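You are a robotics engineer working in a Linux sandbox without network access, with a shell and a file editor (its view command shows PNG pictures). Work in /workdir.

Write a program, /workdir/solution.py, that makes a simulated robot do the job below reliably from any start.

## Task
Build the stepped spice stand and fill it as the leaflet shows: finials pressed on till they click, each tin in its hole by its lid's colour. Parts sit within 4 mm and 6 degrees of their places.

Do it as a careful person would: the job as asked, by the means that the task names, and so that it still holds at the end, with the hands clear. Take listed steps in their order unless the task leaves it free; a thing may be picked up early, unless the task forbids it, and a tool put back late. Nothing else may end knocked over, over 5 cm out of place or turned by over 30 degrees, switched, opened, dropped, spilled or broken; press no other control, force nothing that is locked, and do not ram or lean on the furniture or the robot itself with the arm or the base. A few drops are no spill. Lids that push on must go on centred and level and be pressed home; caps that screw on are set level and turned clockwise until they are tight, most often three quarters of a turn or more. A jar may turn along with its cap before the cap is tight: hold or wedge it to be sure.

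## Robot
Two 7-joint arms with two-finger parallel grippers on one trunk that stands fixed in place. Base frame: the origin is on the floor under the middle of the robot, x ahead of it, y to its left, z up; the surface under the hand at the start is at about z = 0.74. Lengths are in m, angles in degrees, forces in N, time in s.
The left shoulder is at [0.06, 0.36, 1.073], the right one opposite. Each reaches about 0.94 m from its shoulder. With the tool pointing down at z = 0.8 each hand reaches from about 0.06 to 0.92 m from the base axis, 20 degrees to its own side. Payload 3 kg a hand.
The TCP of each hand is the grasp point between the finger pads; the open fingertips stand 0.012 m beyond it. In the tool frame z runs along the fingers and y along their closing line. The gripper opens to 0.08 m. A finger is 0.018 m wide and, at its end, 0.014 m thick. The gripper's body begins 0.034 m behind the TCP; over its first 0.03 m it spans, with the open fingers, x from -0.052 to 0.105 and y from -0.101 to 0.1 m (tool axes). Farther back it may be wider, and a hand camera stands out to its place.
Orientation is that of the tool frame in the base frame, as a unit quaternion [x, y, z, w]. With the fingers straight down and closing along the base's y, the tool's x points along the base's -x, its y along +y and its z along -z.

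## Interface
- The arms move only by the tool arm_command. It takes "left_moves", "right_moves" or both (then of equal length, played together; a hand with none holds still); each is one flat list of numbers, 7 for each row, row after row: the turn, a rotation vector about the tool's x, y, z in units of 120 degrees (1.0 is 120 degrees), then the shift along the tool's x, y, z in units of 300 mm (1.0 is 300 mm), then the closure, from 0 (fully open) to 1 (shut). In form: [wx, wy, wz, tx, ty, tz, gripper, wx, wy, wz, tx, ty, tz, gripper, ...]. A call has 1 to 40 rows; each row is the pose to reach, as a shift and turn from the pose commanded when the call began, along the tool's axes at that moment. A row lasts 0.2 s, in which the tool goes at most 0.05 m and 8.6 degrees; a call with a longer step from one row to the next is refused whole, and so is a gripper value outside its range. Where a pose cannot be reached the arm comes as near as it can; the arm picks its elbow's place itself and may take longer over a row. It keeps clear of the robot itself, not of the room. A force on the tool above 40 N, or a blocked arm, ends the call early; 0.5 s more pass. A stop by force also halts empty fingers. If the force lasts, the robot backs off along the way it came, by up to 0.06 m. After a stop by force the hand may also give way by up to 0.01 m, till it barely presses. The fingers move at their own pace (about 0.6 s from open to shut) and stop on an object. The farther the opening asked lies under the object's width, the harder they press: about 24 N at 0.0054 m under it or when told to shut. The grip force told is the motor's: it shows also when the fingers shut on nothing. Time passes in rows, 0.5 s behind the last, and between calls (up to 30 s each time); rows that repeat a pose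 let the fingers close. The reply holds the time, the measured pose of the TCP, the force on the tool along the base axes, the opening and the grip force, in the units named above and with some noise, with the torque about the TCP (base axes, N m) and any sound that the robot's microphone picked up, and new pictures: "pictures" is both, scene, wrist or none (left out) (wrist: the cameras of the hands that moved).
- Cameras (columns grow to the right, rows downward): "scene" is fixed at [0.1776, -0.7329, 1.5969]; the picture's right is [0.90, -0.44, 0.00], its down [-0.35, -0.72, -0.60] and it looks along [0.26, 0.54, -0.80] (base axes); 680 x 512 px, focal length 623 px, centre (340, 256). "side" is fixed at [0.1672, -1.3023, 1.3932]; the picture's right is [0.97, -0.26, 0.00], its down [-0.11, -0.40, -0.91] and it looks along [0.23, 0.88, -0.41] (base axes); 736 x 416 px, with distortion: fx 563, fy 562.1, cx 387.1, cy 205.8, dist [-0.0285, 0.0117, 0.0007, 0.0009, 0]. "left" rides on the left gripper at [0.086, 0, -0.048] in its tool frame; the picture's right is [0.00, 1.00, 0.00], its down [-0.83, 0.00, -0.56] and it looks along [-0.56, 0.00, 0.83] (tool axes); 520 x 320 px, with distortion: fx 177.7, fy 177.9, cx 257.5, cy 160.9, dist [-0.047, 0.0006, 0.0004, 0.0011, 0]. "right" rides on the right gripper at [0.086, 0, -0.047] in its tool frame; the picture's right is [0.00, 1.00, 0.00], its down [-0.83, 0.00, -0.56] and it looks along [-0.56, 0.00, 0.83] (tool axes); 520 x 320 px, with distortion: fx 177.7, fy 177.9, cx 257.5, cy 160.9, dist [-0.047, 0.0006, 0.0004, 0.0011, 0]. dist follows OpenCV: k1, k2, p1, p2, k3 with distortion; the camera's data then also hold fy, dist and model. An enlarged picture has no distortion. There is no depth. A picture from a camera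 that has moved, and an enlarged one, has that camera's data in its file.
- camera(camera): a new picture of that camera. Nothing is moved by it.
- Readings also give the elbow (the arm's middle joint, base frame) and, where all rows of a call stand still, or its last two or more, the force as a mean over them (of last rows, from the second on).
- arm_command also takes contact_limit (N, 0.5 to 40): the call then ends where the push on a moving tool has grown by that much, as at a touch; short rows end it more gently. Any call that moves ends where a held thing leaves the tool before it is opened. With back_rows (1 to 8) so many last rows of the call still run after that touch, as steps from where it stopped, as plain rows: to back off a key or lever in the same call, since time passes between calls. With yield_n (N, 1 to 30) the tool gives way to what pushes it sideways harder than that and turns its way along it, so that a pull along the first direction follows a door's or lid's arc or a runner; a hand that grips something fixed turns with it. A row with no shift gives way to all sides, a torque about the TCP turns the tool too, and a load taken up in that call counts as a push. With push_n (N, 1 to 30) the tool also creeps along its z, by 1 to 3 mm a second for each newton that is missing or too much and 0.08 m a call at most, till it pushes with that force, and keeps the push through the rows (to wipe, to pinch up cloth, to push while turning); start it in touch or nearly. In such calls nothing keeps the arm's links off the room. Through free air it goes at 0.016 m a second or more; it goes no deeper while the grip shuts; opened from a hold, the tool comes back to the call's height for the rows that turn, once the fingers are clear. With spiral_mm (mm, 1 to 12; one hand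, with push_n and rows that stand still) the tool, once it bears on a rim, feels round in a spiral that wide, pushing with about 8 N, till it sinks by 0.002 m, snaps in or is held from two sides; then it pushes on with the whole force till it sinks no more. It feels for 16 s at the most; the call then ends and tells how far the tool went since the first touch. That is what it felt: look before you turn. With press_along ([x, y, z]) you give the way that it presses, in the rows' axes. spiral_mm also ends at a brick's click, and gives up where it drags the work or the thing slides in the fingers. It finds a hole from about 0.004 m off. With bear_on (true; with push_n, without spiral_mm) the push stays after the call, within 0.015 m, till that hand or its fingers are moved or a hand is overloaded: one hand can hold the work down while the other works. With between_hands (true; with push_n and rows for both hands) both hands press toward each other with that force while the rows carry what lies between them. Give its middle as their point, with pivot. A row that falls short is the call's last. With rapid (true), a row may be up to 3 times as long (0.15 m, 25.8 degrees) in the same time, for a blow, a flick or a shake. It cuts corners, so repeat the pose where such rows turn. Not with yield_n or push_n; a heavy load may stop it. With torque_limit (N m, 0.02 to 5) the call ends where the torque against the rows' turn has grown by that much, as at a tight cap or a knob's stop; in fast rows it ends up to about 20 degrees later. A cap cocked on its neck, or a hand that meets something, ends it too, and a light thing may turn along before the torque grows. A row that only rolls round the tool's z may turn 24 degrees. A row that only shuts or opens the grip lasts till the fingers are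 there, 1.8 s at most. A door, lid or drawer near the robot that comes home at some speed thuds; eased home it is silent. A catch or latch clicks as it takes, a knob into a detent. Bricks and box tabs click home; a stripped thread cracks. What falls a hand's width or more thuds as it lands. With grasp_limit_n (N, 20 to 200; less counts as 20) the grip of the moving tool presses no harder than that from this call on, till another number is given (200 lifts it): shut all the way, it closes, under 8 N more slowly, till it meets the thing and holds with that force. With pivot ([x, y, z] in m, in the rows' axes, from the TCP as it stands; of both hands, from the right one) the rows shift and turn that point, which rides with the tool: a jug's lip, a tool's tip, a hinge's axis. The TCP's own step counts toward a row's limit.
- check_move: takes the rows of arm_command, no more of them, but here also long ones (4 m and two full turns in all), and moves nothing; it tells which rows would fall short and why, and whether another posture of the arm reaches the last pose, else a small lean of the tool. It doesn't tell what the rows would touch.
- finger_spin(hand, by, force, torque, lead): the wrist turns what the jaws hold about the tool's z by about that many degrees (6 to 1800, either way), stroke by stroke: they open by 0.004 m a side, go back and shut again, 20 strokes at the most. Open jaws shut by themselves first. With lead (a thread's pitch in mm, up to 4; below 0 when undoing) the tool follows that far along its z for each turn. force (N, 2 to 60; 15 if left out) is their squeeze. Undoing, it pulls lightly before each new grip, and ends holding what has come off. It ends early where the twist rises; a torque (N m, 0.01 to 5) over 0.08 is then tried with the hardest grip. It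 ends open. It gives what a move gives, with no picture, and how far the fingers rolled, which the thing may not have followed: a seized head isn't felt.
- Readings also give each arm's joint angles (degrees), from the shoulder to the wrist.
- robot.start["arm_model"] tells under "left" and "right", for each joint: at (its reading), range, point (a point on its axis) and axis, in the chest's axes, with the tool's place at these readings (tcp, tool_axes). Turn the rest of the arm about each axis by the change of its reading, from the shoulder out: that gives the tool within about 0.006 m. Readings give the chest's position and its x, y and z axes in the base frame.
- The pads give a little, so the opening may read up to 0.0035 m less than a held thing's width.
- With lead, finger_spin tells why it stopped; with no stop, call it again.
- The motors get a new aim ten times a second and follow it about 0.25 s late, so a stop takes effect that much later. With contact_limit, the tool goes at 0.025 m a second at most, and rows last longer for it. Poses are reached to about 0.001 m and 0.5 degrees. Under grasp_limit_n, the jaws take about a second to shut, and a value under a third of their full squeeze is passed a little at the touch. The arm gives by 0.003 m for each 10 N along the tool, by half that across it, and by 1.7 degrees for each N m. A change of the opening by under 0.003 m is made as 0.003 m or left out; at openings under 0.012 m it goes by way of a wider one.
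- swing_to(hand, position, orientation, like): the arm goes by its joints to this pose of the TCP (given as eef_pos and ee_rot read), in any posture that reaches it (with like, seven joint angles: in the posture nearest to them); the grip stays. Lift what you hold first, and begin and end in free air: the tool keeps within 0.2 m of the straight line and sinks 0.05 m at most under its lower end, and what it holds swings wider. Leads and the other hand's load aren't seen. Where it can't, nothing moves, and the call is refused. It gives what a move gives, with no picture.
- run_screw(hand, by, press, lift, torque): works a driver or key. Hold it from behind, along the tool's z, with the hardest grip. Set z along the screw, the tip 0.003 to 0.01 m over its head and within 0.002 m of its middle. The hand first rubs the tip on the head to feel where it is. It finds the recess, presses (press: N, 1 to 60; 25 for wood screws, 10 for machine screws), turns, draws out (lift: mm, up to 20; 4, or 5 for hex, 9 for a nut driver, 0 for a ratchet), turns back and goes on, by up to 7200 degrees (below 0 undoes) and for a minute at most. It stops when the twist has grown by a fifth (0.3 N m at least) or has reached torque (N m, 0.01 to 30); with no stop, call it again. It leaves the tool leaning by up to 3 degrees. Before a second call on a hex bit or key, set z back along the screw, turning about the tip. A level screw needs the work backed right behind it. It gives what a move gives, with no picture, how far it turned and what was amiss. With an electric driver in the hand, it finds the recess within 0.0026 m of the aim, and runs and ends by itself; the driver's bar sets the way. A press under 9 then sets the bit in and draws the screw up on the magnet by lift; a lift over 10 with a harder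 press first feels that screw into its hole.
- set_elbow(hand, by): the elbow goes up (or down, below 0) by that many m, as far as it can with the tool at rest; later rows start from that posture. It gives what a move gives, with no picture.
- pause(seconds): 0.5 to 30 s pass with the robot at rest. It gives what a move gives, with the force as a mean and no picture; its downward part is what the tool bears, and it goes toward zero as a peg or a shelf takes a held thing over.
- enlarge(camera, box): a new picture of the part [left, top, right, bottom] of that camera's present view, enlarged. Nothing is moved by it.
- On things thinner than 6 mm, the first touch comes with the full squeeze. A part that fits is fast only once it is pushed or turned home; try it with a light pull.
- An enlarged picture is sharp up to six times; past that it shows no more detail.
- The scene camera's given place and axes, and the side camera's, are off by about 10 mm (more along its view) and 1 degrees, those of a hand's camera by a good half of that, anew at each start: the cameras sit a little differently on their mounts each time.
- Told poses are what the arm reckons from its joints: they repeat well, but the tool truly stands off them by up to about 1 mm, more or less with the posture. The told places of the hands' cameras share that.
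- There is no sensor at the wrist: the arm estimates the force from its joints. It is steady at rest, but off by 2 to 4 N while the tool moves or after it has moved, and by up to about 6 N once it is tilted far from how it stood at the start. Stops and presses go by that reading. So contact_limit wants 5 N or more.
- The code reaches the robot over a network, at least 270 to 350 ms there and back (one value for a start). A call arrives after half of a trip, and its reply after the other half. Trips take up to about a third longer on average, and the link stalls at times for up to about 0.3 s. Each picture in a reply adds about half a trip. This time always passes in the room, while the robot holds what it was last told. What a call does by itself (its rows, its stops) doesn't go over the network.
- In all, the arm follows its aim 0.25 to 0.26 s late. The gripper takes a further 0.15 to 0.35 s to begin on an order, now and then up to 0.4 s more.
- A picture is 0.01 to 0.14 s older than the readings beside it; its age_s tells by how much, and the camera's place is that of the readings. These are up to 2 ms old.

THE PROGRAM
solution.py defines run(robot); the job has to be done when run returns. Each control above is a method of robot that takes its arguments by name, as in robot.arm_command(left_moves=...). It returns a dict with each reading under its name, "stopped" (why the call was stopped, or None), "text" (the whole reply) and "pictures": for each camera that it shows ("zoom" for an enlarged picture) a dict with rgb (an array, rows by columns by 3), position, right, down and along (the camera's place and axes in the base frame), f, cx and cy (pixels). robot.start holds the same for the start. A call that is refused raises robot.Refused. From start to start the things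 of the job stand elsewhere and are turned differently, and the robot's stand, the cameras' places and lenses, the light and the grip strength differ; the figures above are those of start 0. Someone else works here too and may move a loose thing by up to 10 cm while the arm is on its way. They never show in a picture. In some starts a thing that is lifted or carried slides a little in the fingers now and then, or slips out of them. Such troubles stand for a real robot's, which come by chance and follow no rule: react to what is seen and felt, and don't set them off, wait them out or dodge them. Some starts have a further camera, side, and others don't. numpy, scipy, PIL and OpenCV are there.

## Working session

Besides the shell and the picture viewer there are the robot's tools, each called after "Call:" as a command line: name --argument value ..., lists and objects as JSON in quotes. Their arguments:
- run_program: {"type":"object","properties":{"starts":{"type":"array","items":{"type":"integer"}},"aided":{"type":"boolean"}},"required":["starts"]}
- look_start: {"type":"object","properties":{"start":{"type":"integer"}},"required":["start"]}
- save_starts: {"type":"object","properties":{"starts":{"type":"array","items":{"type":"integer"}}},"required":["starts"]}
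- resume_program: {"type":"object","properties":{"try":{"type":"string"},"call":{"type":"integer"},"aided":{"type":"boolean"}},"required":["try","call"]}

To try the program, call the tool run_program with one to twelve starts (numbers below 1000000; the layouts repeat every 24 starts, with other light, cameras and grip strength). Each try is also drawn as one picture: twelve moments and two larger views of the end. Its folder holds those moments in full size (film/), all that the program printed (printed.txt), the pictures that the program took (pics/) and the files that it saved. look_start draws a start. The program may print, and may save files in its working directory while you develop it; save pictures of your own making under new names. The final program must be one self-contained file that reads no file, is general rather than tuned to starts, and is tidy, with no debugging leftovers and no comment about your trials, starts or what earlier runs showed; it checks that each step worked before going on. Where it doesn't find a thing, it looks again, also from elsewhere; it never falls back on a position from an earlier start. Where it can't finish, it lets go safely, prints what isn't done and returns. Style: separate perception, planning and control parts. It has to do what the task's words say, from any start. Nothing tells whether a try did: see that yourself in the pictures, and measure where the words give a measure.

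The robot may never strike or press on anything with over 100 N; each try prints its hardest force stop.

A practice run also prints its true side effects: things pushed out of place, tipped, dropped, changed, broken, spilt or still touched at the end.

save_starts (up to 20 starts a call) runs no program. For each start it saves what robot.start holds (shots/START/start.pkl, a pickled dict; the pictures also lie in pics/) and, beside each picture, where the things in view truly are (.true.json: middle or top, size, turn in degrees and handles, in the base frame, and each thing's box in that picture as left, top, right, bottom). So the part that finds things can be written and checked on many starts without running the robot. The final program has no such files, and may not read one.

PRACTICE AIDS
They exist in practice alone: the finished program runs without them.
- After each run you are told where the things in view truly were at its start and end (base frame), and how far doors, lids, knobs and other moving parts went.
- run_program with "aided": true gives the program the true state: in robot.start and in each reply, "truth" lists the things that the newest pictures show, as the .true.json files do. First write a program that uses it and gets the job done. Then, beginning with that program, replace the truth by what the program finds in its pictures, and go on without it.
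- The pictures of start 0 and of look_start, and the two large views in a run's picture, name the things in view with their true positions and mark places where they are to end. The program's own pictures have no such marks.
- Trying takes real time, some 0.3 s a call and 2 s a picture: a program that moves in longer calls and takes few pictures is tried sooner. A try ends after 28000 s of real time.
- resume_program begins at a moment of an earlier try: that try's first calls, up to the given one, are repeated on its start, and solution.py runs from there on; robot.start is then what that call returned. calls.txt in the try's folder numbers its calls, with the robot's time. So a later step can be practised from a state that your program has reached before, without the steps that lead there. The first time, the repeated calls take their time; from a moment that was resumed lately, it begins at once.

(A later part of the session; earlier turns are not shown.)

```bash
cd /workdir/dev; cat src/50_control.py; ./build.sh final; python3 lint.py; cp ../solution.py /workdir/dev/final_v10.py; cp -r src src_v10; grep -n -i -E "trace|dbg|truth|open\(|pickle|start [0-9]|trial|run [0-9]" ../solution.py
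```

```text
# ======================================================================================
# Control: one hand and its camera
# ======================================================================================

class Trouble(Exception):
    """A step did not work; `place` is where to look for what went wrong."""

    def __init__(self, text, place=None):
        super().__init__(text)
        self.place = place


@dataclass
class Load:
    """A held thing, its pose in the tool frame, its width between the pads, and the pose it was taken from.

    clung: how often it has stayed on a finger when the hand opened.
    """
    thing: Thing
    pose: np.ndarray
    width: float
    origin: np.ndarray
    clung: int = 0


class Aim:
    """The pose last commanded, from which all moves count.

    No reading tells it and every landing scatters round it, so a Kalman filter estimates it from the landings.
    """
    SCATTER = np.diag(1 / stiffness((0.4, 0.4, 0.5, 0.25, 0.25, 0.25)))

    def __init__(self, pose):
        self.pose, self.doubt = pose, 9 * self.SCATTER

    def move_to(self, pose):
        carry = np.eye(6)
        carry[:3, 3:] = np.cross(place_of(pose) - place_of(self.pose), np.eye(3))
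        self.pose, self.doubt = pose, carry @ self.doubt @ carry.T + 0.03 * self.SCATTER

    def learn(self, landing):
        miss = np.r_[place_of(landing) - place_of(self.pose), np.radians(turn_vector(landing @ inverse(self.pose)))]
        gain = self.doubt @ np.linalg.inv(self.doubt + self.SCATTER)
        step = small_motion(gain @ miss)
        self.pose = frame(place_of(self.pose) + place_of(step), step[:3, :3] @ self.pose[:3, :3])
        self.doubt = self.doubt - gain @ self.doubt


class Hand:
    """One arm with its gripper and camera."""

    FULL_OPENING, ROWS = 0.08, 20

    def __init__(self, robot, name):
        self.robot, self.name, self.arm = robot, name, Arm(name, robot.start["chest position"])
        self.load, self.closure, self.clicked = None, 0.0, False
        self.read(robot.start)
        self.posture = [float(angle) for angle in robot.start[f"{name}_joint angles"]]
        self.aim, self.lens = Aim(self.pose), robot.start["pictures"][name]
        self.eye = Eye(inverse(self.pose) @ camera_pose(self.lens))

    def read(self, reply):
        self.pose = frame(reply[f"{self.name}_eef_pos"], Rotation.from_quat(reply[f"{self.name}_ee_rot"]).as_matrix())
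        self.opening = reply[f"{self.name}_gripper_width"]
        if self.load:
            self.load.thing.pose = self.pose @ self.load.pose

    def poses_along(self, corners, stride, twist):
        """Poses from the aim along straight lines between the corners, in steps no longer than these."""
        poses = [self.aim.pose]
        for corner in corners:
            poses += self.arm.way(poses[-1], corner, stride, twist)
        return poses[1:]

    def moves(self, poses):
        """The poses as the robot takes them: as rows that count from the aim, and may turn past half a circle."""
        rows, spin = [], np.zeros(3)
        for step in (inverse(self.aim.pose) @ pose for pose in poses):
            short = turn_vector(step)
            spin = min(short, short - 360 * unit(short), key=lambda vector: norm(vector - spin))
            rows += [*spin / 120, *place_of(step) / 0.3, self.closure]
        return {f"{self.name}_moves": [float(number) for number in rows]}

    def reaches(self, corners):
        """Whether the arm would get round the corners from its present posture; nothing moves."""
        try:
            return "fall short" not in self.robot.check_move(**self.moves(self.poses_along(corners, 0.2, 35)))["text"]
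        except self.robot.Refused:  # too long to be checked
            return True

    def follow(self, poses, **options):
        """Pass through the poses, a row each. Returns the last reply; it tells if the way was cut short."""
        for first in range(0, len(poses), self.ROWS):
            part = poses[first:first + self.ROWS]
            try:
                reply = self.robot.arm_command(**self.moves(part), **options)
            except self.robot.Refused as refusal:
                raise Trouble(f"a move was refused: {refusal}", place_of(self.pose)) from refusal
            self.read(reply)
            self.clicked |= any(sound in str(reply.get("heard", "")) for sound in ("snap", "click"))
            self.aim.move_to(part[-1])
            distance, angle = pose_gap(self.pose, part[-1])
            if reply["stopped"] or "push_n" in options or distance > 8 * MM or angle > 4:
                self.aim = Aim(self.pose)
                break
        if self.load and self.opening < self.load.width - 6 * MM:
            raise Trouble(f"the {self.load.thing.name} slipped out of the fingers", self.load.thing.middle)
        return reply

    def travel(self, corners, stride=45 * MM):
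        """Move through free air, along straight lines between the corners."""
        poses = self.poses_along(corners, min(stride, 35 * MM) if self.load else stride, 8)
        stopped = self.follow(poses + poses[-1:])["stopped"]
        distance, angle = pose_gap(self.pose, corners[-1])
        if stopped:
            raise Trouble(f"the {self.name} hand was stopped: {stopped}", place_of(self.pose))
        if distance > 8 * MM or angle > 4:
            self.untangle()
            raise Trouble(f"the {self.name} arm fell short", place_of(corners[-1]))
        self.aim.learn(self.pose)

    def untangle(self):
        """Lift the hand as far as it goes, and swing the arm by its joints into a posture like its first."""
        for _ in range(5):
            self.follow([shift(z=min(30 * MM, 1.1 - self.pose[2, 3])) @ self.pose])
        goal = self.arm.at_ease
        with suppress(self.robot.Refused):
            self.read(self.robot.swing_to(hand=self.name, position=place_of(goal).tolist(), like=self.posture,
                                          orientation=Rotation.from_matrix(goal[:3, :3]).as_quat().tolist()))
        self.aim = Aim(self.pose)

    def creep(self, corners, stride, limit):
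        """Move slowly along straight lines between the corners, and stop at a push of `limit`."""
        return self.follow(self.poses_along(corners, stride, 2), contact_limit=limit)

    def bear_on(self, poses, force, way=-UP, **options):
        """Pass through the poses while pushing with a force: downwards, or along `way`."""
        if angle_between(self.pose[:3, 2], way) > 10:
            options["press_along"] = (way @ self.aim.pose[:3, :3]).tolist()
        self.follow(poses, push_n=force, **options)

    def stroke(self, end):
        """Roll what lies under the fingertips along, till they are over `end` or have passed its top.

        They push forward and down while they go forward and up, so that they follow it over a step and don't wedge it.
        """
        way, summit = unit(place_of(end - self.pose) * (1, 1, 0)), 0.0
        for _ in range(14):
            self.bear_on([shift(*k * 0.6 * MM * (way + UP)) @ self.aim.pose for k in range(1, 7)], 5, unit(way - UP))
            summit = max(summit, self.pose[2, 3])
            if place_of(end - self.pose) @ way < 3 * MM or self.pose[2, 3] < summit - 3 * MM:
                break
        self.follow(self.poses_along([shift(z=40 * MM) @ self.aim.pose], 5 * MM, 8))
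        self.aim = Aim(self.pose)

    def feel_in(self):
        """Push lightly and, if the held part doesn't sink, feel round for the hole that it has just missed."""
        height = self.pose[2, 3]
        self.bear_on([self.aim.pose] * 4, 8)
        if self.pose[2, 3] > height - 3 * MM:
            self.bear_on([self.aim.pose] * 3, 9, spiral_mm=3)

    def set_opening(self, width):
        self.closure = float(np.clip(1 - width / self.FULL_OPENING, 0, 1))
        self.follow([self.aim.pose] * 2)

    def grip(self, load):
        """Shut the fingers, and tell whether they have the thing between them."""
        self.set_opening(0.0)
        self.load = load if -5 * MM < self.opening - load.width < 3 * MM else None
        return self.load is load

    def carried_off(self, load):
        """Whether a thing that was let go has come along on a finger; if so, it is gripped again."""
        return self.grip(replace(load, clung=load.clung + 1))

    def look(self, points):
        """An enlarged picture of the part of the camera's view in which the points lie."""
        local = transform(inverse(self.pose @ self.eye.mount @ self.eye.correction), points)
        slopes = local[:, :2] / np.maximum(local[:, 2:], 0.01)
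        r = np.minimum(norm(slopes), 2.2)[:, None]
        k1, k2 = self.lens["dist"][:2]
        bent = unit(slopes) * r * (1 + k1 * r ** 2 + k2 * r ** 4)
        pixels = bent * self.lens["f"] + (self.lens["cx"], self.lens["cy"])
        size = np.array(self.lens["rgb"].shape[1::-1])
        low = np.clip(pixels.min(axis=0), 0, size - 20)
        high = np.clip(pixels.max(axis=0), low + 20, size)
        picture = self.robot.enlarge(camera=self.name, box=[int(n) for n in (*low, *high)])["pictures"]["zoom"]
        view = View(picture, self.eye, self.opening)
        if self.load:
            self.load.thing.pose = view.tool @ self.load.pose
        return view

    def stance_to_see(self, camera, heading, tilt):
        """The tool pose that puts the camera at a point, or as near to it as the arm reaches."""
        pose = tool_pose((0, 0, 0), heading, tilt)
        pose = frame(camera - place_of(pose @ self.eye.mount)) @ pose
        while self.arm.stretch(pose) > 0.68:
            pose = shift(*0.01 * unit(self.arm.shoulder - place_of(pose))[:2]) @ pose
        return pose
2206 ../solution.py
long [] trailing []
[]
495:class Trace:
560:        traces, rows = [], []
563:                trace = Trace(thing, view, scene, width)
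564:                if trace.count:
565:                    row = np.zeros((trace.count, len(springs)))
566:                    row[:, 6 * k:6 * k + 6] = trace.jacobian(axes[k])
568:                        row[:, -6:] = -trace.jacobian(view.pose)
569:                    traces.append(trace)
574:            for trace, row in zip(traces, rows):
575:                target, firmness = trace.pull(row @ step)
591:    traces = [trace for thing, view in product(things, views) if (trace := Trace(thing, view, others, slack)).count]
592:    count = sum(trace.weight.sum() for trace in traces)
593:    return sum(trace.weight @ trace.matches() for trace in traces) / max(count, 1e-9), count
```

Call:
run_program --starts '[143,144,145,146,147,148,149,150,151,152,153,154]' --aided false

```text
start 143: the program ran to its end; ended at 691 s after 376 calls; force stops 0; side effects: none; picture: runs/080_start143/film.png
truly, at the start (base frame, m): rack plinth middle [0.375, -0.198, 0.769], turned -88.0 degrees; stepped side middle [0.373, -0.398, 0.799], turned -88.0 degrees; stepped side middle [0.375, -0.448, 0.799], turned -88.0 degrees; riser block middle [0.463, -0.525, 0.769], turned 2.0 degrees; holed rail middle [0.508, -0.193, 0.756], turned -88.0 degrees; holed rail middle [0.594, -0.19, 0.756], turned -88.0 degrees; basil tin middle [0.518, 0.021, 0.792], turned -103.0 degrees; caraway tin middle [0.353, 0.137, 0.78], turned 113.0 degrees; chilli tin middle [0.448, 0.085, 0.792], turned -69.0 degrees; fennel tin middle [0.604, 0.025, 0.792], turned 64.0 degrees; juniper tin middle [0.312, 0.08, 0.792], turned -86.0 degrees; mace tin middle [0.45, 0.018, 0.792], turned -69.0 degrees; mustard tin middle [0.604, 0.188, 0.758], turned -178.0 degrees; nigella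 tin middle [0.314, 0.013, 0.792], turned -86.0 degrees; sesame tin middle [0.516, 0.088, 0.792], turned -69.0 degrees; sumac tin middle [0.382, 0.016, 0.792], turned -103.0 degrees
truly, at the end (base frame, m): rack plinth middle [0.378, -0.199, 0.769], turned -88.0 degrees; stepped side middle [0.374, -0.061, 0.807], turned -88.0 degrees; stepped side middle [0.384, -0.335, 0.807], turned -89.0 degrees; riser block middle [0.41, -0.198, 0.789], turned 92.0 degrees; holed rail middle [0.411, -0.198, 0.841], turned 92.0 degrees; holed rail middle [0.348, -0.199, 0.806], turned -88.0 degrees; basil tin middle [0.408, -0.096, 0.847], turned -86.0 degrees; caraway tin middle [0.41, -0.147, 0.847], turned 84.0 degrees; chilli tin middle [0.412, -0.198, 0.847], turned -67.0 degrees; fennel tin middle [0.414, -0.249, 0.847], turned 51.0 degrees; juniper tin middle [0.415, -0.3, 0.847], turned -144.0 degrees; mace tin middle [0.345, -0.097, 0.812], turned -157.0 degrees; mustard tin middle [0.347, -0.148, 0.812], turned 77.0 degrees; nigella tin middle [0.35, -0.198, 0.812], turned -114.0 degrees; sesame tin middle [0.35, -0.249, 0.812], turned -127.0 degrees; sumac tin middle [0.352, -0.299, 0.812], turned -146.0 degrees
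back right finial: the finial isn't where it was
the stand is built and filled

start 144: the program ran to its end; ended at 777 s after 417 calls; force stops 0; side effects: none; picture: runs/080_start144/film.png
truly, at the start (base frame, m): rack plinth middle [0.407, -0.065, 0.769], turned -92.0 degrees; stepped side middle [0.392, -0.265, 0.799], turned -92.0 degrees; stepped side middle [0.391, -0.315, 0.799], turned -92.0 degrees; riser block middle [0.448, -0.472, 0.768], turned -71.0 degrees; holed rail middle [0.54, -0.069, 0.756], turned -92.0 degrees; holed rail middle [0.643, -0.068, 0.756], turned -99.0 degrees; basil tin middle [0.564, 0.144, 0.792], turned -107.0 degrees; caraway tin middle [0.43, 0.214, 0.792], turned -90.0 degrees; chilli tin middle [0.499, 0.225, 0.792], turned -1.0 degrees; fennel tin middle [0.663, 0.122, 0.792], turned -6.0 degrees; juniper tin middle [0.362, 0.216, 0.792], turned -90.0 degrees; mace tin middle [0.496, 0.146, 0.792], turned -73.0 degrees; mustard tin middle [0.651, 0.238, 0.792], turned -158.0 degrees; nigella tin middle [0.33, 0.156, 0.792], turned -135.0 degrees; sesame tin middle [0.566, 0.211, 0.792], turned -73.0 degrees; sumac tin middle [0.388, 0.147, 0.792], turned 82.0 degrees
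truly, at the end (base frame, m): rack plinth middle [0.408, -0.066, 0.769], turned -92.0 degrees; stepped side middle [0.411, 0.07, 0.807], turned -92.0 degrees; stepped side middle [0.403, -0.204, 0.807], turned -92.0 degrees; riser block middle [0.439, -0.068, 0.789], turned -92.0 degrees; holed rail middle [0.377, -0.066, 0.806], turned 88.0 degrees; holed rail middle [0.439, -0.068, 0.841], turned -92.0 degrees; basil tin middle [0.442, 0.032, 0.847], turned -154.0 degrees; caraway tin middle [0.44, -0.019, 0.847], turned -136.0 degrees; chilli tin middle [0.438, -0.069, 0.847], turned -48.0 degrees; fennel tin middle [0.438, -0.118, 0.847], turned -37.0 degrees; juniper tin middle [0.437, -0.17, 0.847], turned -121.0 degrees; mace tin middle [0.38, 0.035, 0.812], turned -27.0 degrees; mustard tin middle [0.378, -0.016, 0.812], turned -145.0 degrees; nigella tin middle [0.377, -0.066, 0.812], turned 139.0 degrees; sesame tin middle [0.376, -0.117, 0.812], turned 117.0 degrees; sumac tin middle [0.374, -0.169, 0.812], turned 11.0 degrees
right side: the stepped side slipped out of the fingers
black tin: the black tin slipped out of the fingers
white tin: the white tin slipped out of the fingers
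purple tin: the purple tin slipped out of the fingers
the stand is built and filled

start 145: the program ran to its end; ended at 669 s after 354 calls; force stops 0; side effects: none; picture: runs/080_start145/film.png
truly, at the start (base frame, m): rack plinth middle [0.456, -0.049, 0.769], turned -91.0 degrees; stepped side middle [0.442, -0.249, 0.799], turned -91.0 degrees; stepped side middle [0.441, -0.299, 0.799], turned -91.0 degrees; riser block middle [0.503, -0.449, 0.768], turned -152.0 degrees; holed rail middle [0.589, -0.052, 0.756], turned -91.0 degrees; holed rail middle [0.675, -0.054, 0.756], turned -91.0 degrees; basil tin middle [0.611, 0.161, 0.792], turned -106.0 degrees; caraway tin middle [0.454, 0.247, 0.792], turned -56.0 degrees; chilli tin middle [0.533, 0.255, 0.792], turned -87.0 degrees; fennel tin middle [0.703, 0.15, 0.792], turned 93.0 degrees; juniper tin middle [0.371, 0.261, 0.792], turned -168.0 degrees; mace tin middle [0.537, 0.19, 0.792], turned -21.0 degrees; mustard tin middle [0.7, 0.26, 0.792], turned 25.0 degrees; nigella tin middle [0.413, 0.15, 0.792], turned 90.0 degrees; sesame tin middle [0.613, 0.254, 0.792], turned 132.0 degrees; sumac tin middle [0.475, 0.163, 0.792], turned -106.0 degrees
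truly, at the end (base frame, m): rack plinth middle [0.455, -0.049, 0.769], turned -91.0 degrees; stepped side middle [0.458, 0.088, 0.807], turned -91.0 degrees; stepped side middle [0.452, -0.186, 0.807], turned -92.0 degrees; riser block middle [0.486, -0.05, 0.789], turned -92.0 degrees; holed rail middle [0.424, -0.048, 0.806], turned 88.0 degrees; holed rail middle [0.486, -0.049, 0.841], turned -91.0 degrees; basil tin middle [0.489, 0.054, 0.847], turned -108.0 degrees; caraway tin middle [0.487, 0.002, 0.847], turned -87.0 degrees; chilli tin middle [0.485, -0.049, 0.847], turned -118.0 degrees; fennel tin middle [0.485, -0.1, 0.847], turned 62.0 degrees; juniper tin middle [0.483, -0.151, 0.847], turned 161.0 degrees; mace tin middle [0.427, 0.054, 0.812], turned 38.0 degrees; mustard tin middle [0.425, 0.003, 0.812], turned 24.0 degrees; nigella tin middle [0.424, -0.048, 0.812], turned 59.0 degrees; sesame tin middle [0.422, -0.098, 0.812], turned 56.0 degrees; sumac tin middle [0.42, -0.149, 0.812], turned 178.0 degrees
the stand is built and filled

start 146: the program ran to its end; ended at 743 s after 406 calls; force stops 0; side effects: none; picture: runs/080_start146/film.png
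truly, at the start (base frame, m): rack plinth middle [0.361, -0.088, 0.769], turned -87.0 degrees; stepped side middle [0.36, -0.288, 0.799], turned -87.0 degrees; stepped side middle [0.363, -0.338, 0.799], turned -87.0 degrees; riser block middle [0.399, -0.49, 0.767], turned 155.0 degrees; holed rail middle [0.494, -0.082, 0.756], turned -87.0 degrees; holed rail middle [0.58, -0.078, 0.756], turned -87.0 degrees; basil tin middle [0.501, 0.119, 0.792], turned -143.0 degrees; caraway tin middle [0.342, 0.292, 0.758], turned -179.0 degrees; chilli tin middle [0.432, 0.195, 0.792], turned -68.0 degrees; fennel tin middle [0.58, 0.108, 0.792], turned -153.0 degrees; juniper tin middle [0.268, 0.209, 0.792], turned 87.0 degrees; mace tin middle [0.435, 0.129, 0.792], turned -68.0 degrees; mustard tin middle [0.561, 0.232, 0.792], turned 1.0 degrees; nigella tin middle [0.299, 0.122, 0.792], turned -85.0 degrees; sesame tin middle [0.499, 0.199, 0.792], turned -68.0 degrees; sumac tin middle [0.358, 0.134, 0.792], turned -98.0 degrees
truly, at the end (base frame, m): rack plinth middle [0.361, -0.088, 0.769], turned -87.0 degrees; stepped side middle [0.355, 0.048, 0.807], turned -87.0 degrees; stepped side middle [0.367, -0.225, 0.807], turned -88.0 degrees; riser block middle [0.392, -0.088, 0.789], turned -87.0 degrees; holed rail middle [0.391, -0.088, 0.841], turned 93.0 degrees; holed rail middle [0.33, -0.09, 0.806], turned -87.0 degrees; basil tin middle [0.386, 0.014, 0.847], turned 160.0 degrees; caraway tin middle [0.389, -0.036, 0.847], turned -158.0 degrees; chilli tin middle [0.393, -0.088, 0.847], turned -126.0 degrees; fennel tin middle [0.394, -0.139, 0.847], turned 179.0 degrees; juniper tin middle [0.395, -0.19, 0.847], turned 45.0 degrees; mace tin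 middle [0.326, 0.013, 0.812], turned -156.0 degrees; mustard tin middle [0.328, -0.039, 0.812], turned 18.0 degrees; nigella tin middle [0.331, -0.09, 0.812], turned -173.0 degrees; sesame tin middle [0.332, -0.142, 0.812], turned -121.0 degrees; sumac tin middle [0.334, -0.192, 0.812], turned 175.0 degrees
riser: the riser block isn't where it was
front rail: the holed rail slipped out of the fingers
white tin: the white tin slipped out of the fingers
the stand is built and filled

start 147: the program ran to its end; ended at 681 s after 356 calls; force stops 0; side effects: none; picture: runs/080_start147/film.png
truly, at the start (base frame, m): rack plinth middle [0.408, -0.043, 0.769], turned -90.0 degrees; stepped side middle [0.399, -0.243, 0.799], turned -90.0 degrees; stepped side middle [0.4, -0.293, 0.799], turned -90.0 degrees; riser block middle [0.57, -0.392, 0.769], turned -6.0 degrees; holed rail middle [0.541, -0.042, 0.756], turned -90.0 degrees; holed rail middle [0.627, -0.041, 0.756], turned -90.0 degrees; basil tin middle [0.564, 0.153, 0.792], turned -136.0 degrees; caraway tin middle [0.421, 0.237, 0.792], turned -88.0 degrees; chilli tin middle [0.49, 0.341, 0.758], turned -178.0 degrees; fennel tin middle [0.625, 0.172, 0.792], turned -105.0 degrees; juniper tin middle [0.327, 0.291, 0.78], turned 39.0 degrees; mace tin middle [0.489, 0.171, 0.792], turned -71.0 degrees; mustard tin middle [0.625, 0.239, 0.792], turned -105.0 degrees; nigella tin middle [0.332, 0.21, 0.792], turned -160.0 degrees; sesame tin middle [0.557, 0.238, 0.792], turned -71.0 degrees; sumac tin middle [0.403, 0.167, 0.792], turned -139.0 degrees
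truly, at the end (base frame, m): rack plinth middle [0.407, -0.043, 0.769], turned -90.0 degrees; stepped side middle [0.406, 0.093, 0.807], turned -90.0 degrees; stepped side middle [0.407, -0.181, 0.807], turned -90.0 degrees; riser block middle [0.438, -0.043, 0.789], turned 90.0 degrees; holed rail middle [0.376, -0.043, 0.806], turned 90.0 degrees; holed rail middle [0.437, -0.043, 0.841], turned -90.0 degrees; basil tin middle [0.437, 0.058, 0.847], turned -91.0 degrees; caraway tin middle [0.436, 0.007, 0.847], turned -103.0 degrees; chilli tin middle [0.438, -0.044, 0.847], turned -63.0 degrees; fennel tin middle [0.438, -0.095, 0.847], turned -149.0 degrees; juniper tin middle [0.437, -0.145, 0.847], turned -6.0 degrees; mace tin middle [0.377, 0.059, 0.812], turned -160.0 degrees; mustard tin middle [0.376, 0.007, 0.812], turned -89.0 degrees; nigella tin middle [0.377, -0.044, 0.812], turned 141.0 degrees; sesame tin middle [0.376, -0.095, 0.812], turned -145.0 degrees; sumac tin middle [0.377, -0.145, 0.812], turned 161.0 degrees
the stand is built and filled

start 148: the program ran to its end; ended at 611 s after 344 calls; force stops 0; side effects: none; picture: runs/080_start148/film.png
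truly, at the start (base frame, m): rack plinth middle [0.452, 0.024, 0.769], turned -90.0 degrees; stepped side middle [0.443, -0.176, 0.799], turned -90.0 degrees; stepped side middle [0.444, -0.226, 0.799], turned -90.0 degrees; riser block middle [0.497, -0.379, 0.768], turned -87.0 degrees; holed rail middle [0.585, 0.025, 0.756], turned -90.0 degrees; holed rail middle [0.701, 0.0, 0.756], turned 100.0 degrees; basil tin middle [0.601, 0.238, 0.792], turned -105.0 degrees; caraway tin middle [0.465, 0.304, 0.792], turned -88.0 degrees; chilli tin middle [0.533, 0.305, 0.792], turned -71.0 degrees; fennel tin middle [0.669, 0.239, 0.792], turned -105.0 degrees; juniper tin middle [0.386, 0.323, 0.792], turned -179.0 degrees; mace tin middle [0.533, 0.238, 0.792], turned -71.0 degrees; mustard tin middle [0.702, 0.321, 0.792], turned 163.0 degrees; nigella tin middle [0.38, 0.266, 0.792], turned -13.0 degrees; sesame tin middle [0.601, 0.305, 0.792], turned -71.0 degrees; sumac tin middle [0.465, 0.237, 0.792], turned -105.0 degrees
truly, at the end (base frame, m): rack plinth middle [0.453, 0.025, 0.769], turned -90.0 degrees; stepped side middle [0.452, 0.162, 0.807], turned -90.0 degrees; stepped side middle [0.454, -0.112, 0.807], turned -89.0 degrees; riser block middle [0.484, 0.025, 0.789], turned -90.0 degrees; holed rail middle [0.422, 0.025, 0.806], turned -90.0 degrees; holed rail middle [0.483, 0.025, 0.841], turned 90.0 degrees; basil tin middle [0.483, 0.127, 0.847], turned -134.0 degrees; caraway tin middle [0.482, 0.077, 0.847], turned -117.0 degrees; chilli tin middle [0.483, 0.026, 0.847], turned -115.0 degrees; fennel tin middle [0.483, -0.025, 0.847], turned -149.0 degrees; juniper tin middle [0.484, -0.077, 0.847], turned 152.0 degrees; mace tin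 middle [0.422, 0.127, 0.812], turned -10.0 degrees; mustard tin middle [0.422, 0.076, 0.812], turned 163.0 degrees; nigella tin middle [0.423, 0.025, 0.812], turned -88.0 degrees; sesame tin middle [0.423, -0.026, 0.812], turned -70.0 degrees; sumac tin middle [0.424, -0.077, 0.812], turned -179.0 degrees
the stand is built and filled

start 149: the program ran to its end; ended at 688 s after 372 calls; force stops 0; side effects: none; picture: runs/080_start149/film.png
truly, at the start (base frame, m): rack plinth middle [0.459, -0.086, 0.769], turned -92.0 degrees; stepped side middle [0.442, -0.285, 0.799], turned -92.0 degrees; stepped side middle [0.441, -0.335, 0.799], turned -92.0 degrees; riser block middle [0.537, -0.458, 0.769], turned 158.0 degrees; holed rail middle [0.591, -0.09, 0.756], turned -92.0 degrees; holed rail middle [0.677, -0.093, 0.756], turned -92.0 degrees; basil tin middle [0.616, 0.122, 0.792], turned -107.0 degrees; caraway tin middle [0.471, 0.287, 0.758], turned 53.0 degrees; chilli tin middle [0.554, 0.291, 0.758], turned 179.0 degrees; fennel tin middle [0.684, 0.12, 0.792], turned -107.0 degrees; juniper tin middle [0.39, 0.202, 0.792], turned 132.0 degrees; mace tin middle [0.542, 0.112, 0.792], turned -133.0 degrees; mustard tin middle [0.684, 0.196, 0.792], turned 55.0 degrees; nigella tin middle [0.372, 0.133, 0.792], turned 160.0 degrees; sesame tin middle [0.618, 0.189, 0.792], turned -73.0 degrees; sumac tin middle [0.461, 0.12, 0.792], turned -12.0 degrees
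truly, at the end (base frame, m): rack plinth middle [0.458, -0.085, 0.769], turned -91.0 degrees; stepped side middle [0.455, -0.221, 0.807], turned -91.0 degrees; stepped side middle [0.462, 0.053, 0.807], turned -91.0 degrees; riser block middle [0.489, -0.085, 0.789], turned -91.0 degrees; holed rail middle [0.489, -0.085, 0.841], turned 88.0 degrees; holed rail middle [0.427, -0.083, 0.806], turned -91.0 degrees; basil tin middle [0.492, 0.018, 0.847], turned -64.0 degrees; caraway tin middle [0.491, -0.034, 0.847], turned -122.0 degrees; chilli tin middle [0.489, -0.085, 0.847], turned 8.0 degrees; fennel tin middle [0.487, -0.135, 0.847], turned -138.0 degrees; juniper tin middle [0.486, -0.187, 0.847], turned 100.0 degrees; mace tin middle [0.43, 0.018, 0.812], turned -89.0 degrees; mustard tin middle [0.428, -0.032, 0.812], turned 68.0 degrees; nigella tin middle [0.427, -0.082, 0.812], turned 99.0 degrees; sesame tin middle [0.425, -0.133, 0.812], turned -149.0 degrees; sumac tin middle [0.424, -0.184, 0.812], turned -74.0 degrees
the stand is built and filled

start 150: the program ran to its end; ended at 778 s after 417 calls; force stops 0; side effects: none; picture: runs/080_start150/film.png
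truly, at the start (base frame, m): rack plinth middle [0.354, -0.156, 0.769], turned -91.0 degrees; stepped side middle [0.34, -0.356, 0.799], turned -91.0 degrees; stepped side middle [0.339, -0.406, 0.799], turned -91.0 degrees; riser block middle [0.524, -0.519, 0.769], turned 5.0 degrees; holed rail middle [0.487, -0.158, 0.756], turned -91.0 degrees; holed rail middle [0.573, -0.16, 0.756], turned -91.0 degrees; basil tin middle [0.509, 0.054, 0.792], turned -106.0 degrees; caraway tin middle [0.369, 0.144, 0.792], turned 152.0 degrees; chilli tin middle [0.432, 0.151, 0.792], turned -81.0 degrees; fennel tin middle [0.583, 0.09, 0.792], turned 170.0 degrees; juniper tin middle [0.271, 0.155, 0.792], turned 110.0 degrees; mace tin middle [0.441, 0.056, 0.792], turned -72.0 degrees; mustard tin middle [0.615, 0.207, 0.758], turned 1.0 degrees; nigella tin middle [0.305, 0.058, 0.792], turned -89.0 degrees; sesame tin middle [0.538, 0.152, 0.792], turned -26.0 degrees; sumac tin middle [0.382, 0.059, 0.792], turned 107.0 degrees
truly, at the end (base frame, m): rack plinth middle [0.354, -0.156, 0.769], turned -91.0 degrees; stepped side middle [0.351, -0.293, 0.807], turned -91.0 degrees; stepped side middle [0.357, -0.019, 0.807], turned -91.0 degrees; riser block middle [0.385, -0.156, 0.789], turned 89.0 degrees; holed rail middle [0.385, -0.157, 0.841], turned 89.0 degrees; holed rail middle [0.323, -0.156, 0.806], turned -91.0 degrees; basil tin middle [0.387, -0.056, 0.847], turned -63.0 degrees; caraway tin middle [0.386, -0.107, 0.847], turned 105.0 degrees; chilli tin middle [0.384, -0.159, 0.847], turned -98.0 degrees; fennel tin middle [0.383, -0.209, 0.847], turned 154.0 degrees; juniper tin middle [0.382, -0.26, 0.847], turned 49.0 degrees; mace tin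 middle [0.326, -0.053, 0.812], turned 166.0 degrees; mustard tin middle [0.325, -0.106, 0.812], turned -57.0 degrees; nigella tin middle [0.322, -0.157, 0.812], turned -150.0 degrees; sesame tin middle [0.321, -0.207, 0.812], turned -72.0 degrees; sumac tin middle [0.322, -0.258, 0.812], turned 61.0 degrees
yellow tin: the left arm fell short
the stand is built and filled

start 151: the program ran to its end; ended at 705 s after 382 calls; force stops 0; side effects: none; picture: runs/080_start151/film.png
truly, at the start (base frame, m): rack plinth middle [0.421, -0.104, 0.769], turned -87.0 degrees; stepped side middle [0.423, -0.304, 0.799], turned -87.0 degrees; stepped side middle [0.425, -0.354, 0.799], turned -87.0 degrees; riser block middle [0.539, -0.482, 0.769], turned -32.0 degrees; holed rail middle [0.554, -0.096, 0.756], turned -87.0 degrees; holed rail middle [0.64, -0.091, 0.756], turned -87.0 degrees; basil tin middle [0.596, 0.092, 0.792], turned 178.0 degrees; caraway tin middle [0.428, 0.2, 0.792], turned -12.0 degrees; chilli tin middle [0.488, 0.181, 0.792], turned -68.0 degrees; fennel tin middle [0.65, 0.104, 0.792], turned -80.0 degrees; juniper tin middle [0.32, 0.273, 0.758], turned -177.0 degrees; mace tin middle [0.492, 0.114, 0.792], turned -68.0 degrees; mustard tin middle [0.655, 0.175, 0.792], turned 148.0 degrees; nigella tin middle [0.356, 0.106, 0.792], turned -85.0 degrees; sesame tin middle [0.554, 0.213, 0.792], turned 168.0 degrees; sumac tin middle [0.424, 0.11, 0.792], turned -102.0 degrees
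truly, at the end (base frame, m): rack plinth middle [0.421, -0.104, 0.769], turned -87.0 degrees; stepped side middle [0.413, 0.033, 0.807], turned -87.0 degrees; stepped side middle [0.428, -0.241, 0.807], turned -87.0 degrees; riser block middle [0.452, -0.101, 0.789], turned 93.0 degrees; holed rail middle [0.451, -0.102, 0.841], turned 93.0 degrees; holed rail middle [0.39, -0.105, 0.806], turned -87.0 degrees; basil tin middle [0.446, -0.001, 0.847], turned -149.0 degrees; caraway tin middle [0.448, -0.051, 0.847], turned -54.0 degrees; chilli tin middle [0.45, -0.102, 0.847], turned -80.0 degrees; fennel tin middle [0.453, -0.153, 0.847], turned -77.0 degrees; juniper tin middle [0.457, -0.204, 0.847], turned -2.0 degrees; mace tin middle [0.385, -0.003, 0.812], turned -34.0 degrees; mustard tin middle [0.388, -0.054, 0.812], turned 76.0 degrees; nigella tin middle [0.39, -0.105, 0.812], turned -126.0 degrees; sesame tin middle [0.394, -0.156, 0.812], turned 111.0 degrees; sumac tin middle [0.396, -0.207, 0.812], turned -159.0 degrees
front left finial: the finial isn't where it was
the stand is built and filled

start 152: the program ran to its end; ended at 642 s after 362 calls; force stops 0; side effects: none; picture: runs/080_start152/film.png
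truly, at the start (base frame, m): rack plinth middle [0.426, -0.09, 0.769], turned -88.0 degrees; stepped side middle [0.421, -0.291, 0.799], turned -88.0 degrees; stepped side middle [0.423, -0.341, 0.799], turned -88.0 degrees; riser block middle [0.506, -0.495, 0.767], turned -24.0 degrees; holed rail middle [0.559, -0.087, 0.756], turned -88.0 degrees; holed rail middle [0.645, -0.084, 0.756], turned -88.0 degrees; basil tin middle [0.57, 0.127, 0.792], turned -103.0 degrees; caraway tin middle [0.433, 0.19, 0.792], turned -86.0 degrees; chilli tin middle [0.489, 0.212, 0.792], turned -33.0 degrees; fennel tin middle [0.638, 0.129, 0.792], turned -103.0 degrees; juniper tin middle [0.35, 0.222, 0.792], turned -159.0 degrees; mace tin middle [0.502, 0.125, 0.792], turned -69.0 degrees; mustard tin middle [0.637, 0.196, 0.792], turned -103.0 degrees; nigella tin middle [0.367, 0.121, 0.792], turned -86.0 degrees; sesame tin middle [0.579, 0.214, 0.792], turned -82.0 degrees; sumac tin middle [0.435, 0.123, 0.792], turned -103.0 degrees
truly, at the end (base frame, m): rack plinth middle [0.426, -0.089, 0.769], turned -88.0 degrees; stepped side middle [0.421, 0.047, 0.807], turned -88.0 degrees; stepped side middle [0.429, -0.227, 0.807], turned -88.0 degrees; riser block middle [0.457, -0.088, 0.789], turned 92.0 degrees; holed rail middle [0.456, -0.09, 0.841], turned 92.0 degrees; holed rail middle [0.394, -0.091, 0.806], turned -88.0 degrees; basil tin middle [0.453, 0.011, 0.847], turned -58.0 degrees; caraway tin middle [0.455, -0.04, 0.847], turned -70.0 degrees; chilli tin middle [0.455, -0.091, 0.847], turned -46.0 degrees; fennel tin middle [0.457, -0.142, 0.847], turned -116.0 degrees; juniper tin middle [0.459, -0.193, 0.847], turned 143.0 degrees; mace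 tin middle [0.391, 0.011, 0.812], turned -158.0 degrees; mustard tin middle [0.392, -0.04, 0.812], turned -87.0 degrees; nigella tin middle [0.394, -0.091, 0.812], turned -130.0 degrees; sesame tin middle [0.396, -0.141, 0.812], turned -65.0 degrees; sumac tin middle [0.397, -0.192, 0.812], turned -162.0 degrees
riser: the riser block slipped out of the fingers
the stand is built and filled

start 153: the program ran to its end; ended at 647 s after 343 calls; force stops 0; side effects: none; picture: runs/080_start153/film.png
truly, at the start (base frame, m): rack plinth middle [0.433, -0.044, 0.769], turned -91.0 degrees; stepped side middle [0.42, -0.244, 0.799], turned -91.0 degrees; stepped side middle [0.419, -0.294, 0.799], turned -91.0 degrees; riser block middle [0.433, -0.451, 0.764], turned 180.0 degrees; holed rail middle [0.566, -0.046, 0.756], turned -91.0 degrees; holed rail middle [0.652, -0.048, 0.756], turned -91.0 degrees; basil tin middle [0.588, 0.166, 0.792], turned -106.0 degrees; caraway tin middle [0.453, 0.236, 0.792], turned -89.0 degrees; chilli tin middle [0.521, 0.234, 0.792], turned -72.0 degrees; fennel tin middle [0.656, 0.165, 0.792], turned -106.0 degrees; juniper tin middle [0.368, 0.253, 0.792], turned -6.0 degrees; mace tin middle [0.52, 0.167, 0.792], turned -72.0 degrees; mustard tin middle [0.683, 0.232, 0.792], turned 153.0 degrees; nigella tin middle [0.384, 0.17, 0.792], turned -89.0 degrees; sesame tin middle [0.589, 0.233, 0.792], turned -72.0 degrees; sumac tin middle [0.452, 0.169, 0.792], turned -106.0 degrees
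truly, at the end (base frame, m): rack plinth middle [0.434, -0.044, 0.769], turned -90.0 degrees; stepped side middle [0.432, -0.182, 0.807], turned -90.0 degrees; stepped side middle [0.434, 0.092, 0.807], turned -91.0 degrees; riser block middle [0.465, -0.044, 0.789], turned -90.0 degrees; holed rail middle [0.403, -0.045, 0.806], turned 90.0 degrees; holed rail middle [0.464, -0.046, 0.841], turned -90.0 degrees; basil tin middle [0.464, 0.056, 0.847], turned -62.0 degrees; caraway tin middle [0.463, 0.005, 0.847], turned -150.0 degrees; chilli tin middle [0.463, -0.046, 0.847], turned -43.0 degrees; fennel tin middle [0.464, -0.098, 0.847], turned -152.0 degrees; juniper tin middle [0.464, -0.148, 0.847], turned -51.0 degrees; mace tin middle [0.404, 0.058, 0.812], turned -13.0 degrees; mustard tin middle [0.404, 0.007, 0.812], turned 78.0 degrees; nigella tin middle [0.404, -0.045, 0.812], turned -60.0 degrees; sesame tin middle [0.403, -0.096, 0.812], turned -147.0 degrees; sumac tin middle [0.404, -0.147, 0.812], turned -167.0 degrees
the stand is built and filled

start 154: the program ran to its end; ended at 933 s after 464 calls; force stops 0; side effects: none; picture: runs/080_start154/film.png
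truly, at the start (base frame, m): rack plinth middle [0.542, -0.116, 0.769], turned -91.0 degrees; stepped side middle [0.53, -0.316, 0.799], turned -91.0 degrees; stepped side middle [0.529, -0.366, 0.799], turned -91.0 degrees; riser block middle [0.724, -0.479, 0.769], turned 9.0 degrees; holed rail middle [0.675, -0.118, 0.756], turned -91.0 degrees; holed rail middle [0.761, -0.119, 0.756], turned -91.0 degrees; basil tin middle [0.696, 0.095, 0.792], turned -106.0 degrees; caraway tin middle [0.561, 0.163, 0.792], turned -89.0 degrees; chilli tin middle [0.629, 0.163, 0.792], turned -72.0 degrees; fennel tin middle [0.764, 0.094, 0.792], turned -106.0 degrees; juniper tin middle [0.481, 0.185, 0.792], turned -126.0 degrees; mace tin middle [0.628, 0.096, 0.792], turned -72.0 degrees; mustard tin middle [0.789, 0.182, 0.792], turned 53.0 degrees; nigella tin middle [0.492, 0.097, 0.792], turned -89.0 degrees; sesame tin middle [0.697, 0.162, 0.792], turned -72.0 degrees; sumac tin middle [0.56, 0.096, 0.792], turned -106.0 degrees
truly, at the end (base frame, m): rack plinth middle [0.543, -0.117, 0.769], turned -91.0 degrees; stepped side middle [0.541, -0.253, 0.807], turned -91.0 degrees; stepped side middle [0.545, 0.021, 0.807], turned -91.0 degrees; riser block middle [0.574, -0.117, 0.789], turned 89.0 degrees; holed rail middle [0.574, -0.116, 0.841], turned 89.0 degrees; holed rail middle [0.512, -0.115, 0.806], turned -91.0 degrees; basil tin middle [0.575, -0.014, 0.847], turned -137.0 degrees; caraway tin middle [0.574, -0.065, 0.847], turned -120.0 degrees; chilli tin middle [0.575, -0.117, 0.847], turned -118.0 degrees; fennel tin middle [0.573, -0.166, 0.847], turned -136.0 degrees; juniper tin middle [0.574, -0.218, 0.847], turned -138.0 degrees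; mace tin middle [0.513, -0.014, 0.812], turned -162.0 degrees; mustard tin middle [0.514, -0.064, 0.812], turned -39.0 degrees; nigella tin middle [0.512, -0.115, 0.812], turned -57.0 degrees; sesame tin middle [0.511, -0.165, 0.812], turned -133.0 degrees; sumac tin middle [0.51, -0.217, 0.812], turned -76.0 degrees
back left finial: the finial slipped out of the fingers
back left finial: the finial slipped out of the fingers
back right finial: the finial isn't where it was
blue tin: the blue tin slipped out of the fingers
the stand is built and filled
```

```bash
cd /workdir; ls runs/080_start143 runs/080_start143/film; ls runs/080_start143/pics | tail -5; tail -5 runs/080_start143/calls.txt; python3 -c "
from PIL import Image
import glob
for f in sorted(glob.glob('runs/080_start143/film/*')): 
    try: print(f, Image.open(f).size)
    except Exception as e: print(f,e)
print(Image.open('runs/080_start143/film.png').size)"
```

```text
runs/080_start143:
calls.txt
film
film.png
pics
printed.txt
solution.py

runs/080_start143/film:
00_0s.png
01_25s.png
02_51s.png
03_111s.png
04_147s.png
05_186s.png
06_230s.png
07_287s.png
08_357s.png
09_467s.png
10_583s.png
11_691s.png
415_zoom.png
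417_zoom.json
417_zoom.png
419_zoom.json
419_zoom.png
372 678.1 s arm_command
373 678.4 s enlarge
374 680.4 s arm_command
375 680.7 s enlarge
376 691.0 s arm_command
runs/080_start143/film/00_0s.png (640, 400)
runs/080_start143/film/01_25s.png (640, 400)
runs/080_start143/film/02_51s.png (640, 400)
runs/080_start143/film/03_111s.png (640, 400)
runs/080_start143/film/04_147s.png (640, 400)
runs/080_start143/film/05_186s.png (640, 400)
runs/080_start143/film/06_230s.png (640, 400)
runs/080_start143/film/07_287s.png (640, 400)
runs/080_start143/film/08_357s.png (640, 400)
runs/080_start143/film/09_467s.png (640, 400)
runs/080_start143/film/10_583s.png (640, 400)
runs/080_start143/film/11_691s.png (640, 400)
(1280, 1000)
```

View /workdir/runs/080_start154/film.png

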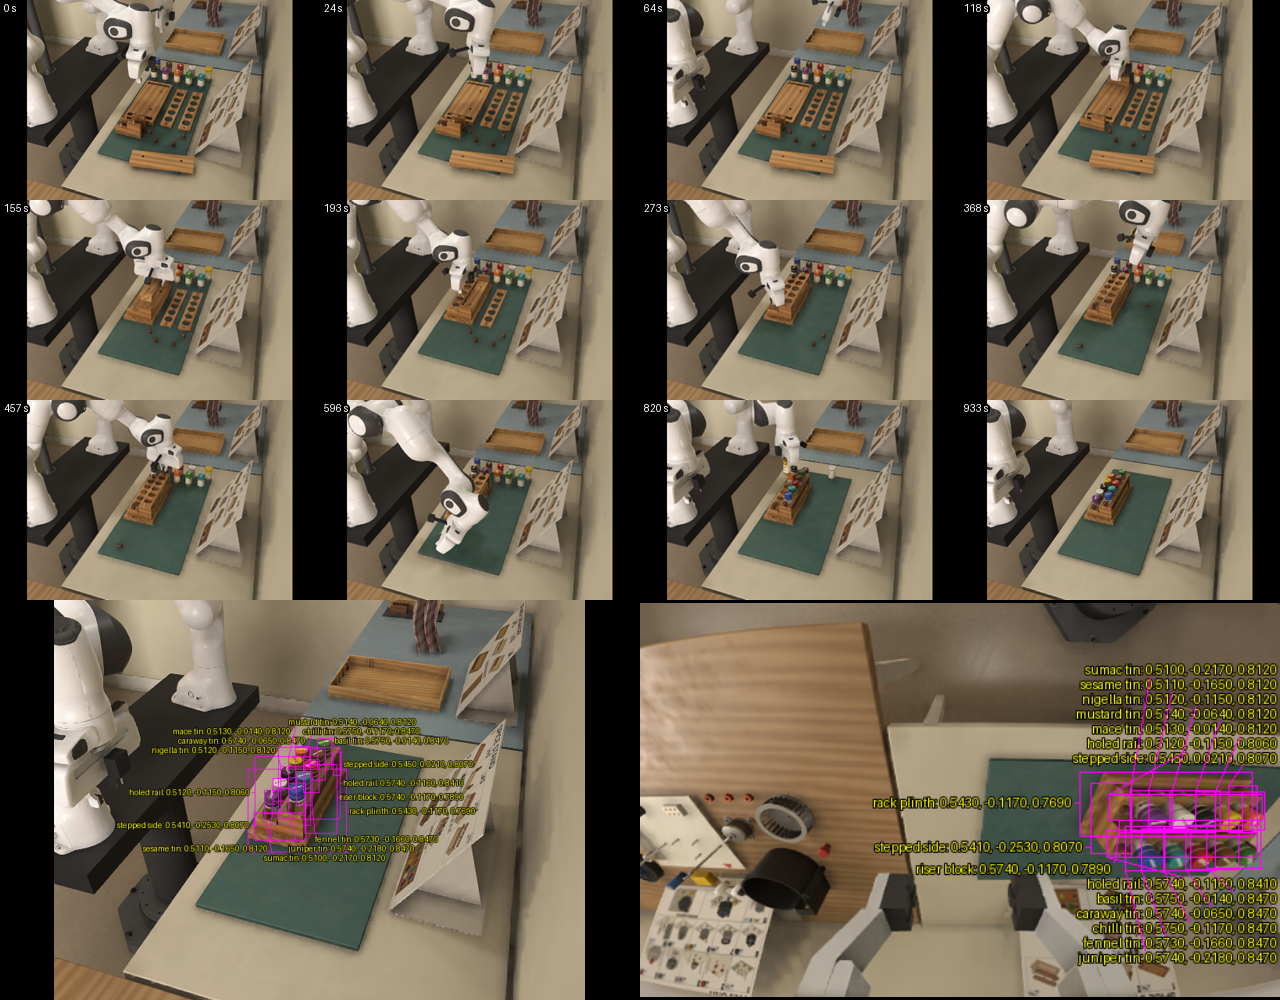

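```bash
cd /workdir; cat > dev/ends.py <<'EOF'
import sys, glob, json, cv2, numpy as np
run=sys.argv[1]
tiles=[]
for d in sorted(glob.glob(f'/workdir/runs/{run}_start*')):
    fs=sorted(glob.glob(d+'/pics/*_zoom.png'), key=lambda f:int(f.split('/')[-1].split('_')[0]))
    f=fs[-2]
    im=cv2.imread(f); 
    h,w=im.shape[:2]
    im=im[int(h*.25):int(h*.8), int(w*.1):int(w*.9)]
    im=cv2.resize(im,(600,int(600*im.shape[0]/im.shape[1])),interpolation=cv2.INTER_AREA)
    t=np.zeros((330,600,3),np.uint8); t[:min(330,im.shape[0])]=im[:330]
    cv2.putText(t,d.split('start')[1],(5,22),0,.8,(0,255,255),2)
    tiles.append(t)
while len(tiles)%3: tiles.append(np.zeros_like(tiles[0]))
cv2.imwrite('/tmp/ends.png',np.vstack([np.hstack(tiles[i:i+3]) for i in range(0,len(tiles),3)]))
EOF
python3 dev/ends.py 080; cat runs/080_start143/calls.txt | head -5; cat runs/080_*/printed.txt | sort | uniq -c
```

```text
1 3.3 s arm_command
2 6.0 s arm_command
3 6.3 s enlarge
4 9.2 s arm_command
5 9.5 s enlarge
      2 back left finial: the finial slipped out of the fingers
      2 back right finial: the finial isn't where it was
      1 black tin: the black tin slipped out of the fingers
      1 blue tin: the blue tin slipped out of the fingers
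      1 front left finial: the finial isn't where it was
      1 front rail: the holed rail slipped out of the fingers
      1 purple tin: the purple tin slipped out of the fingers
      1 right side: the stepped side slipped out of the fingers
      1 riser: the riser block isn't where it was
      1 riser: the riser block slipped out of the fingers
     12 the stand is built and filled
      2 white tin: the white tin slipped out of the fingers
      1 yellow tin: the left arm fell short
```

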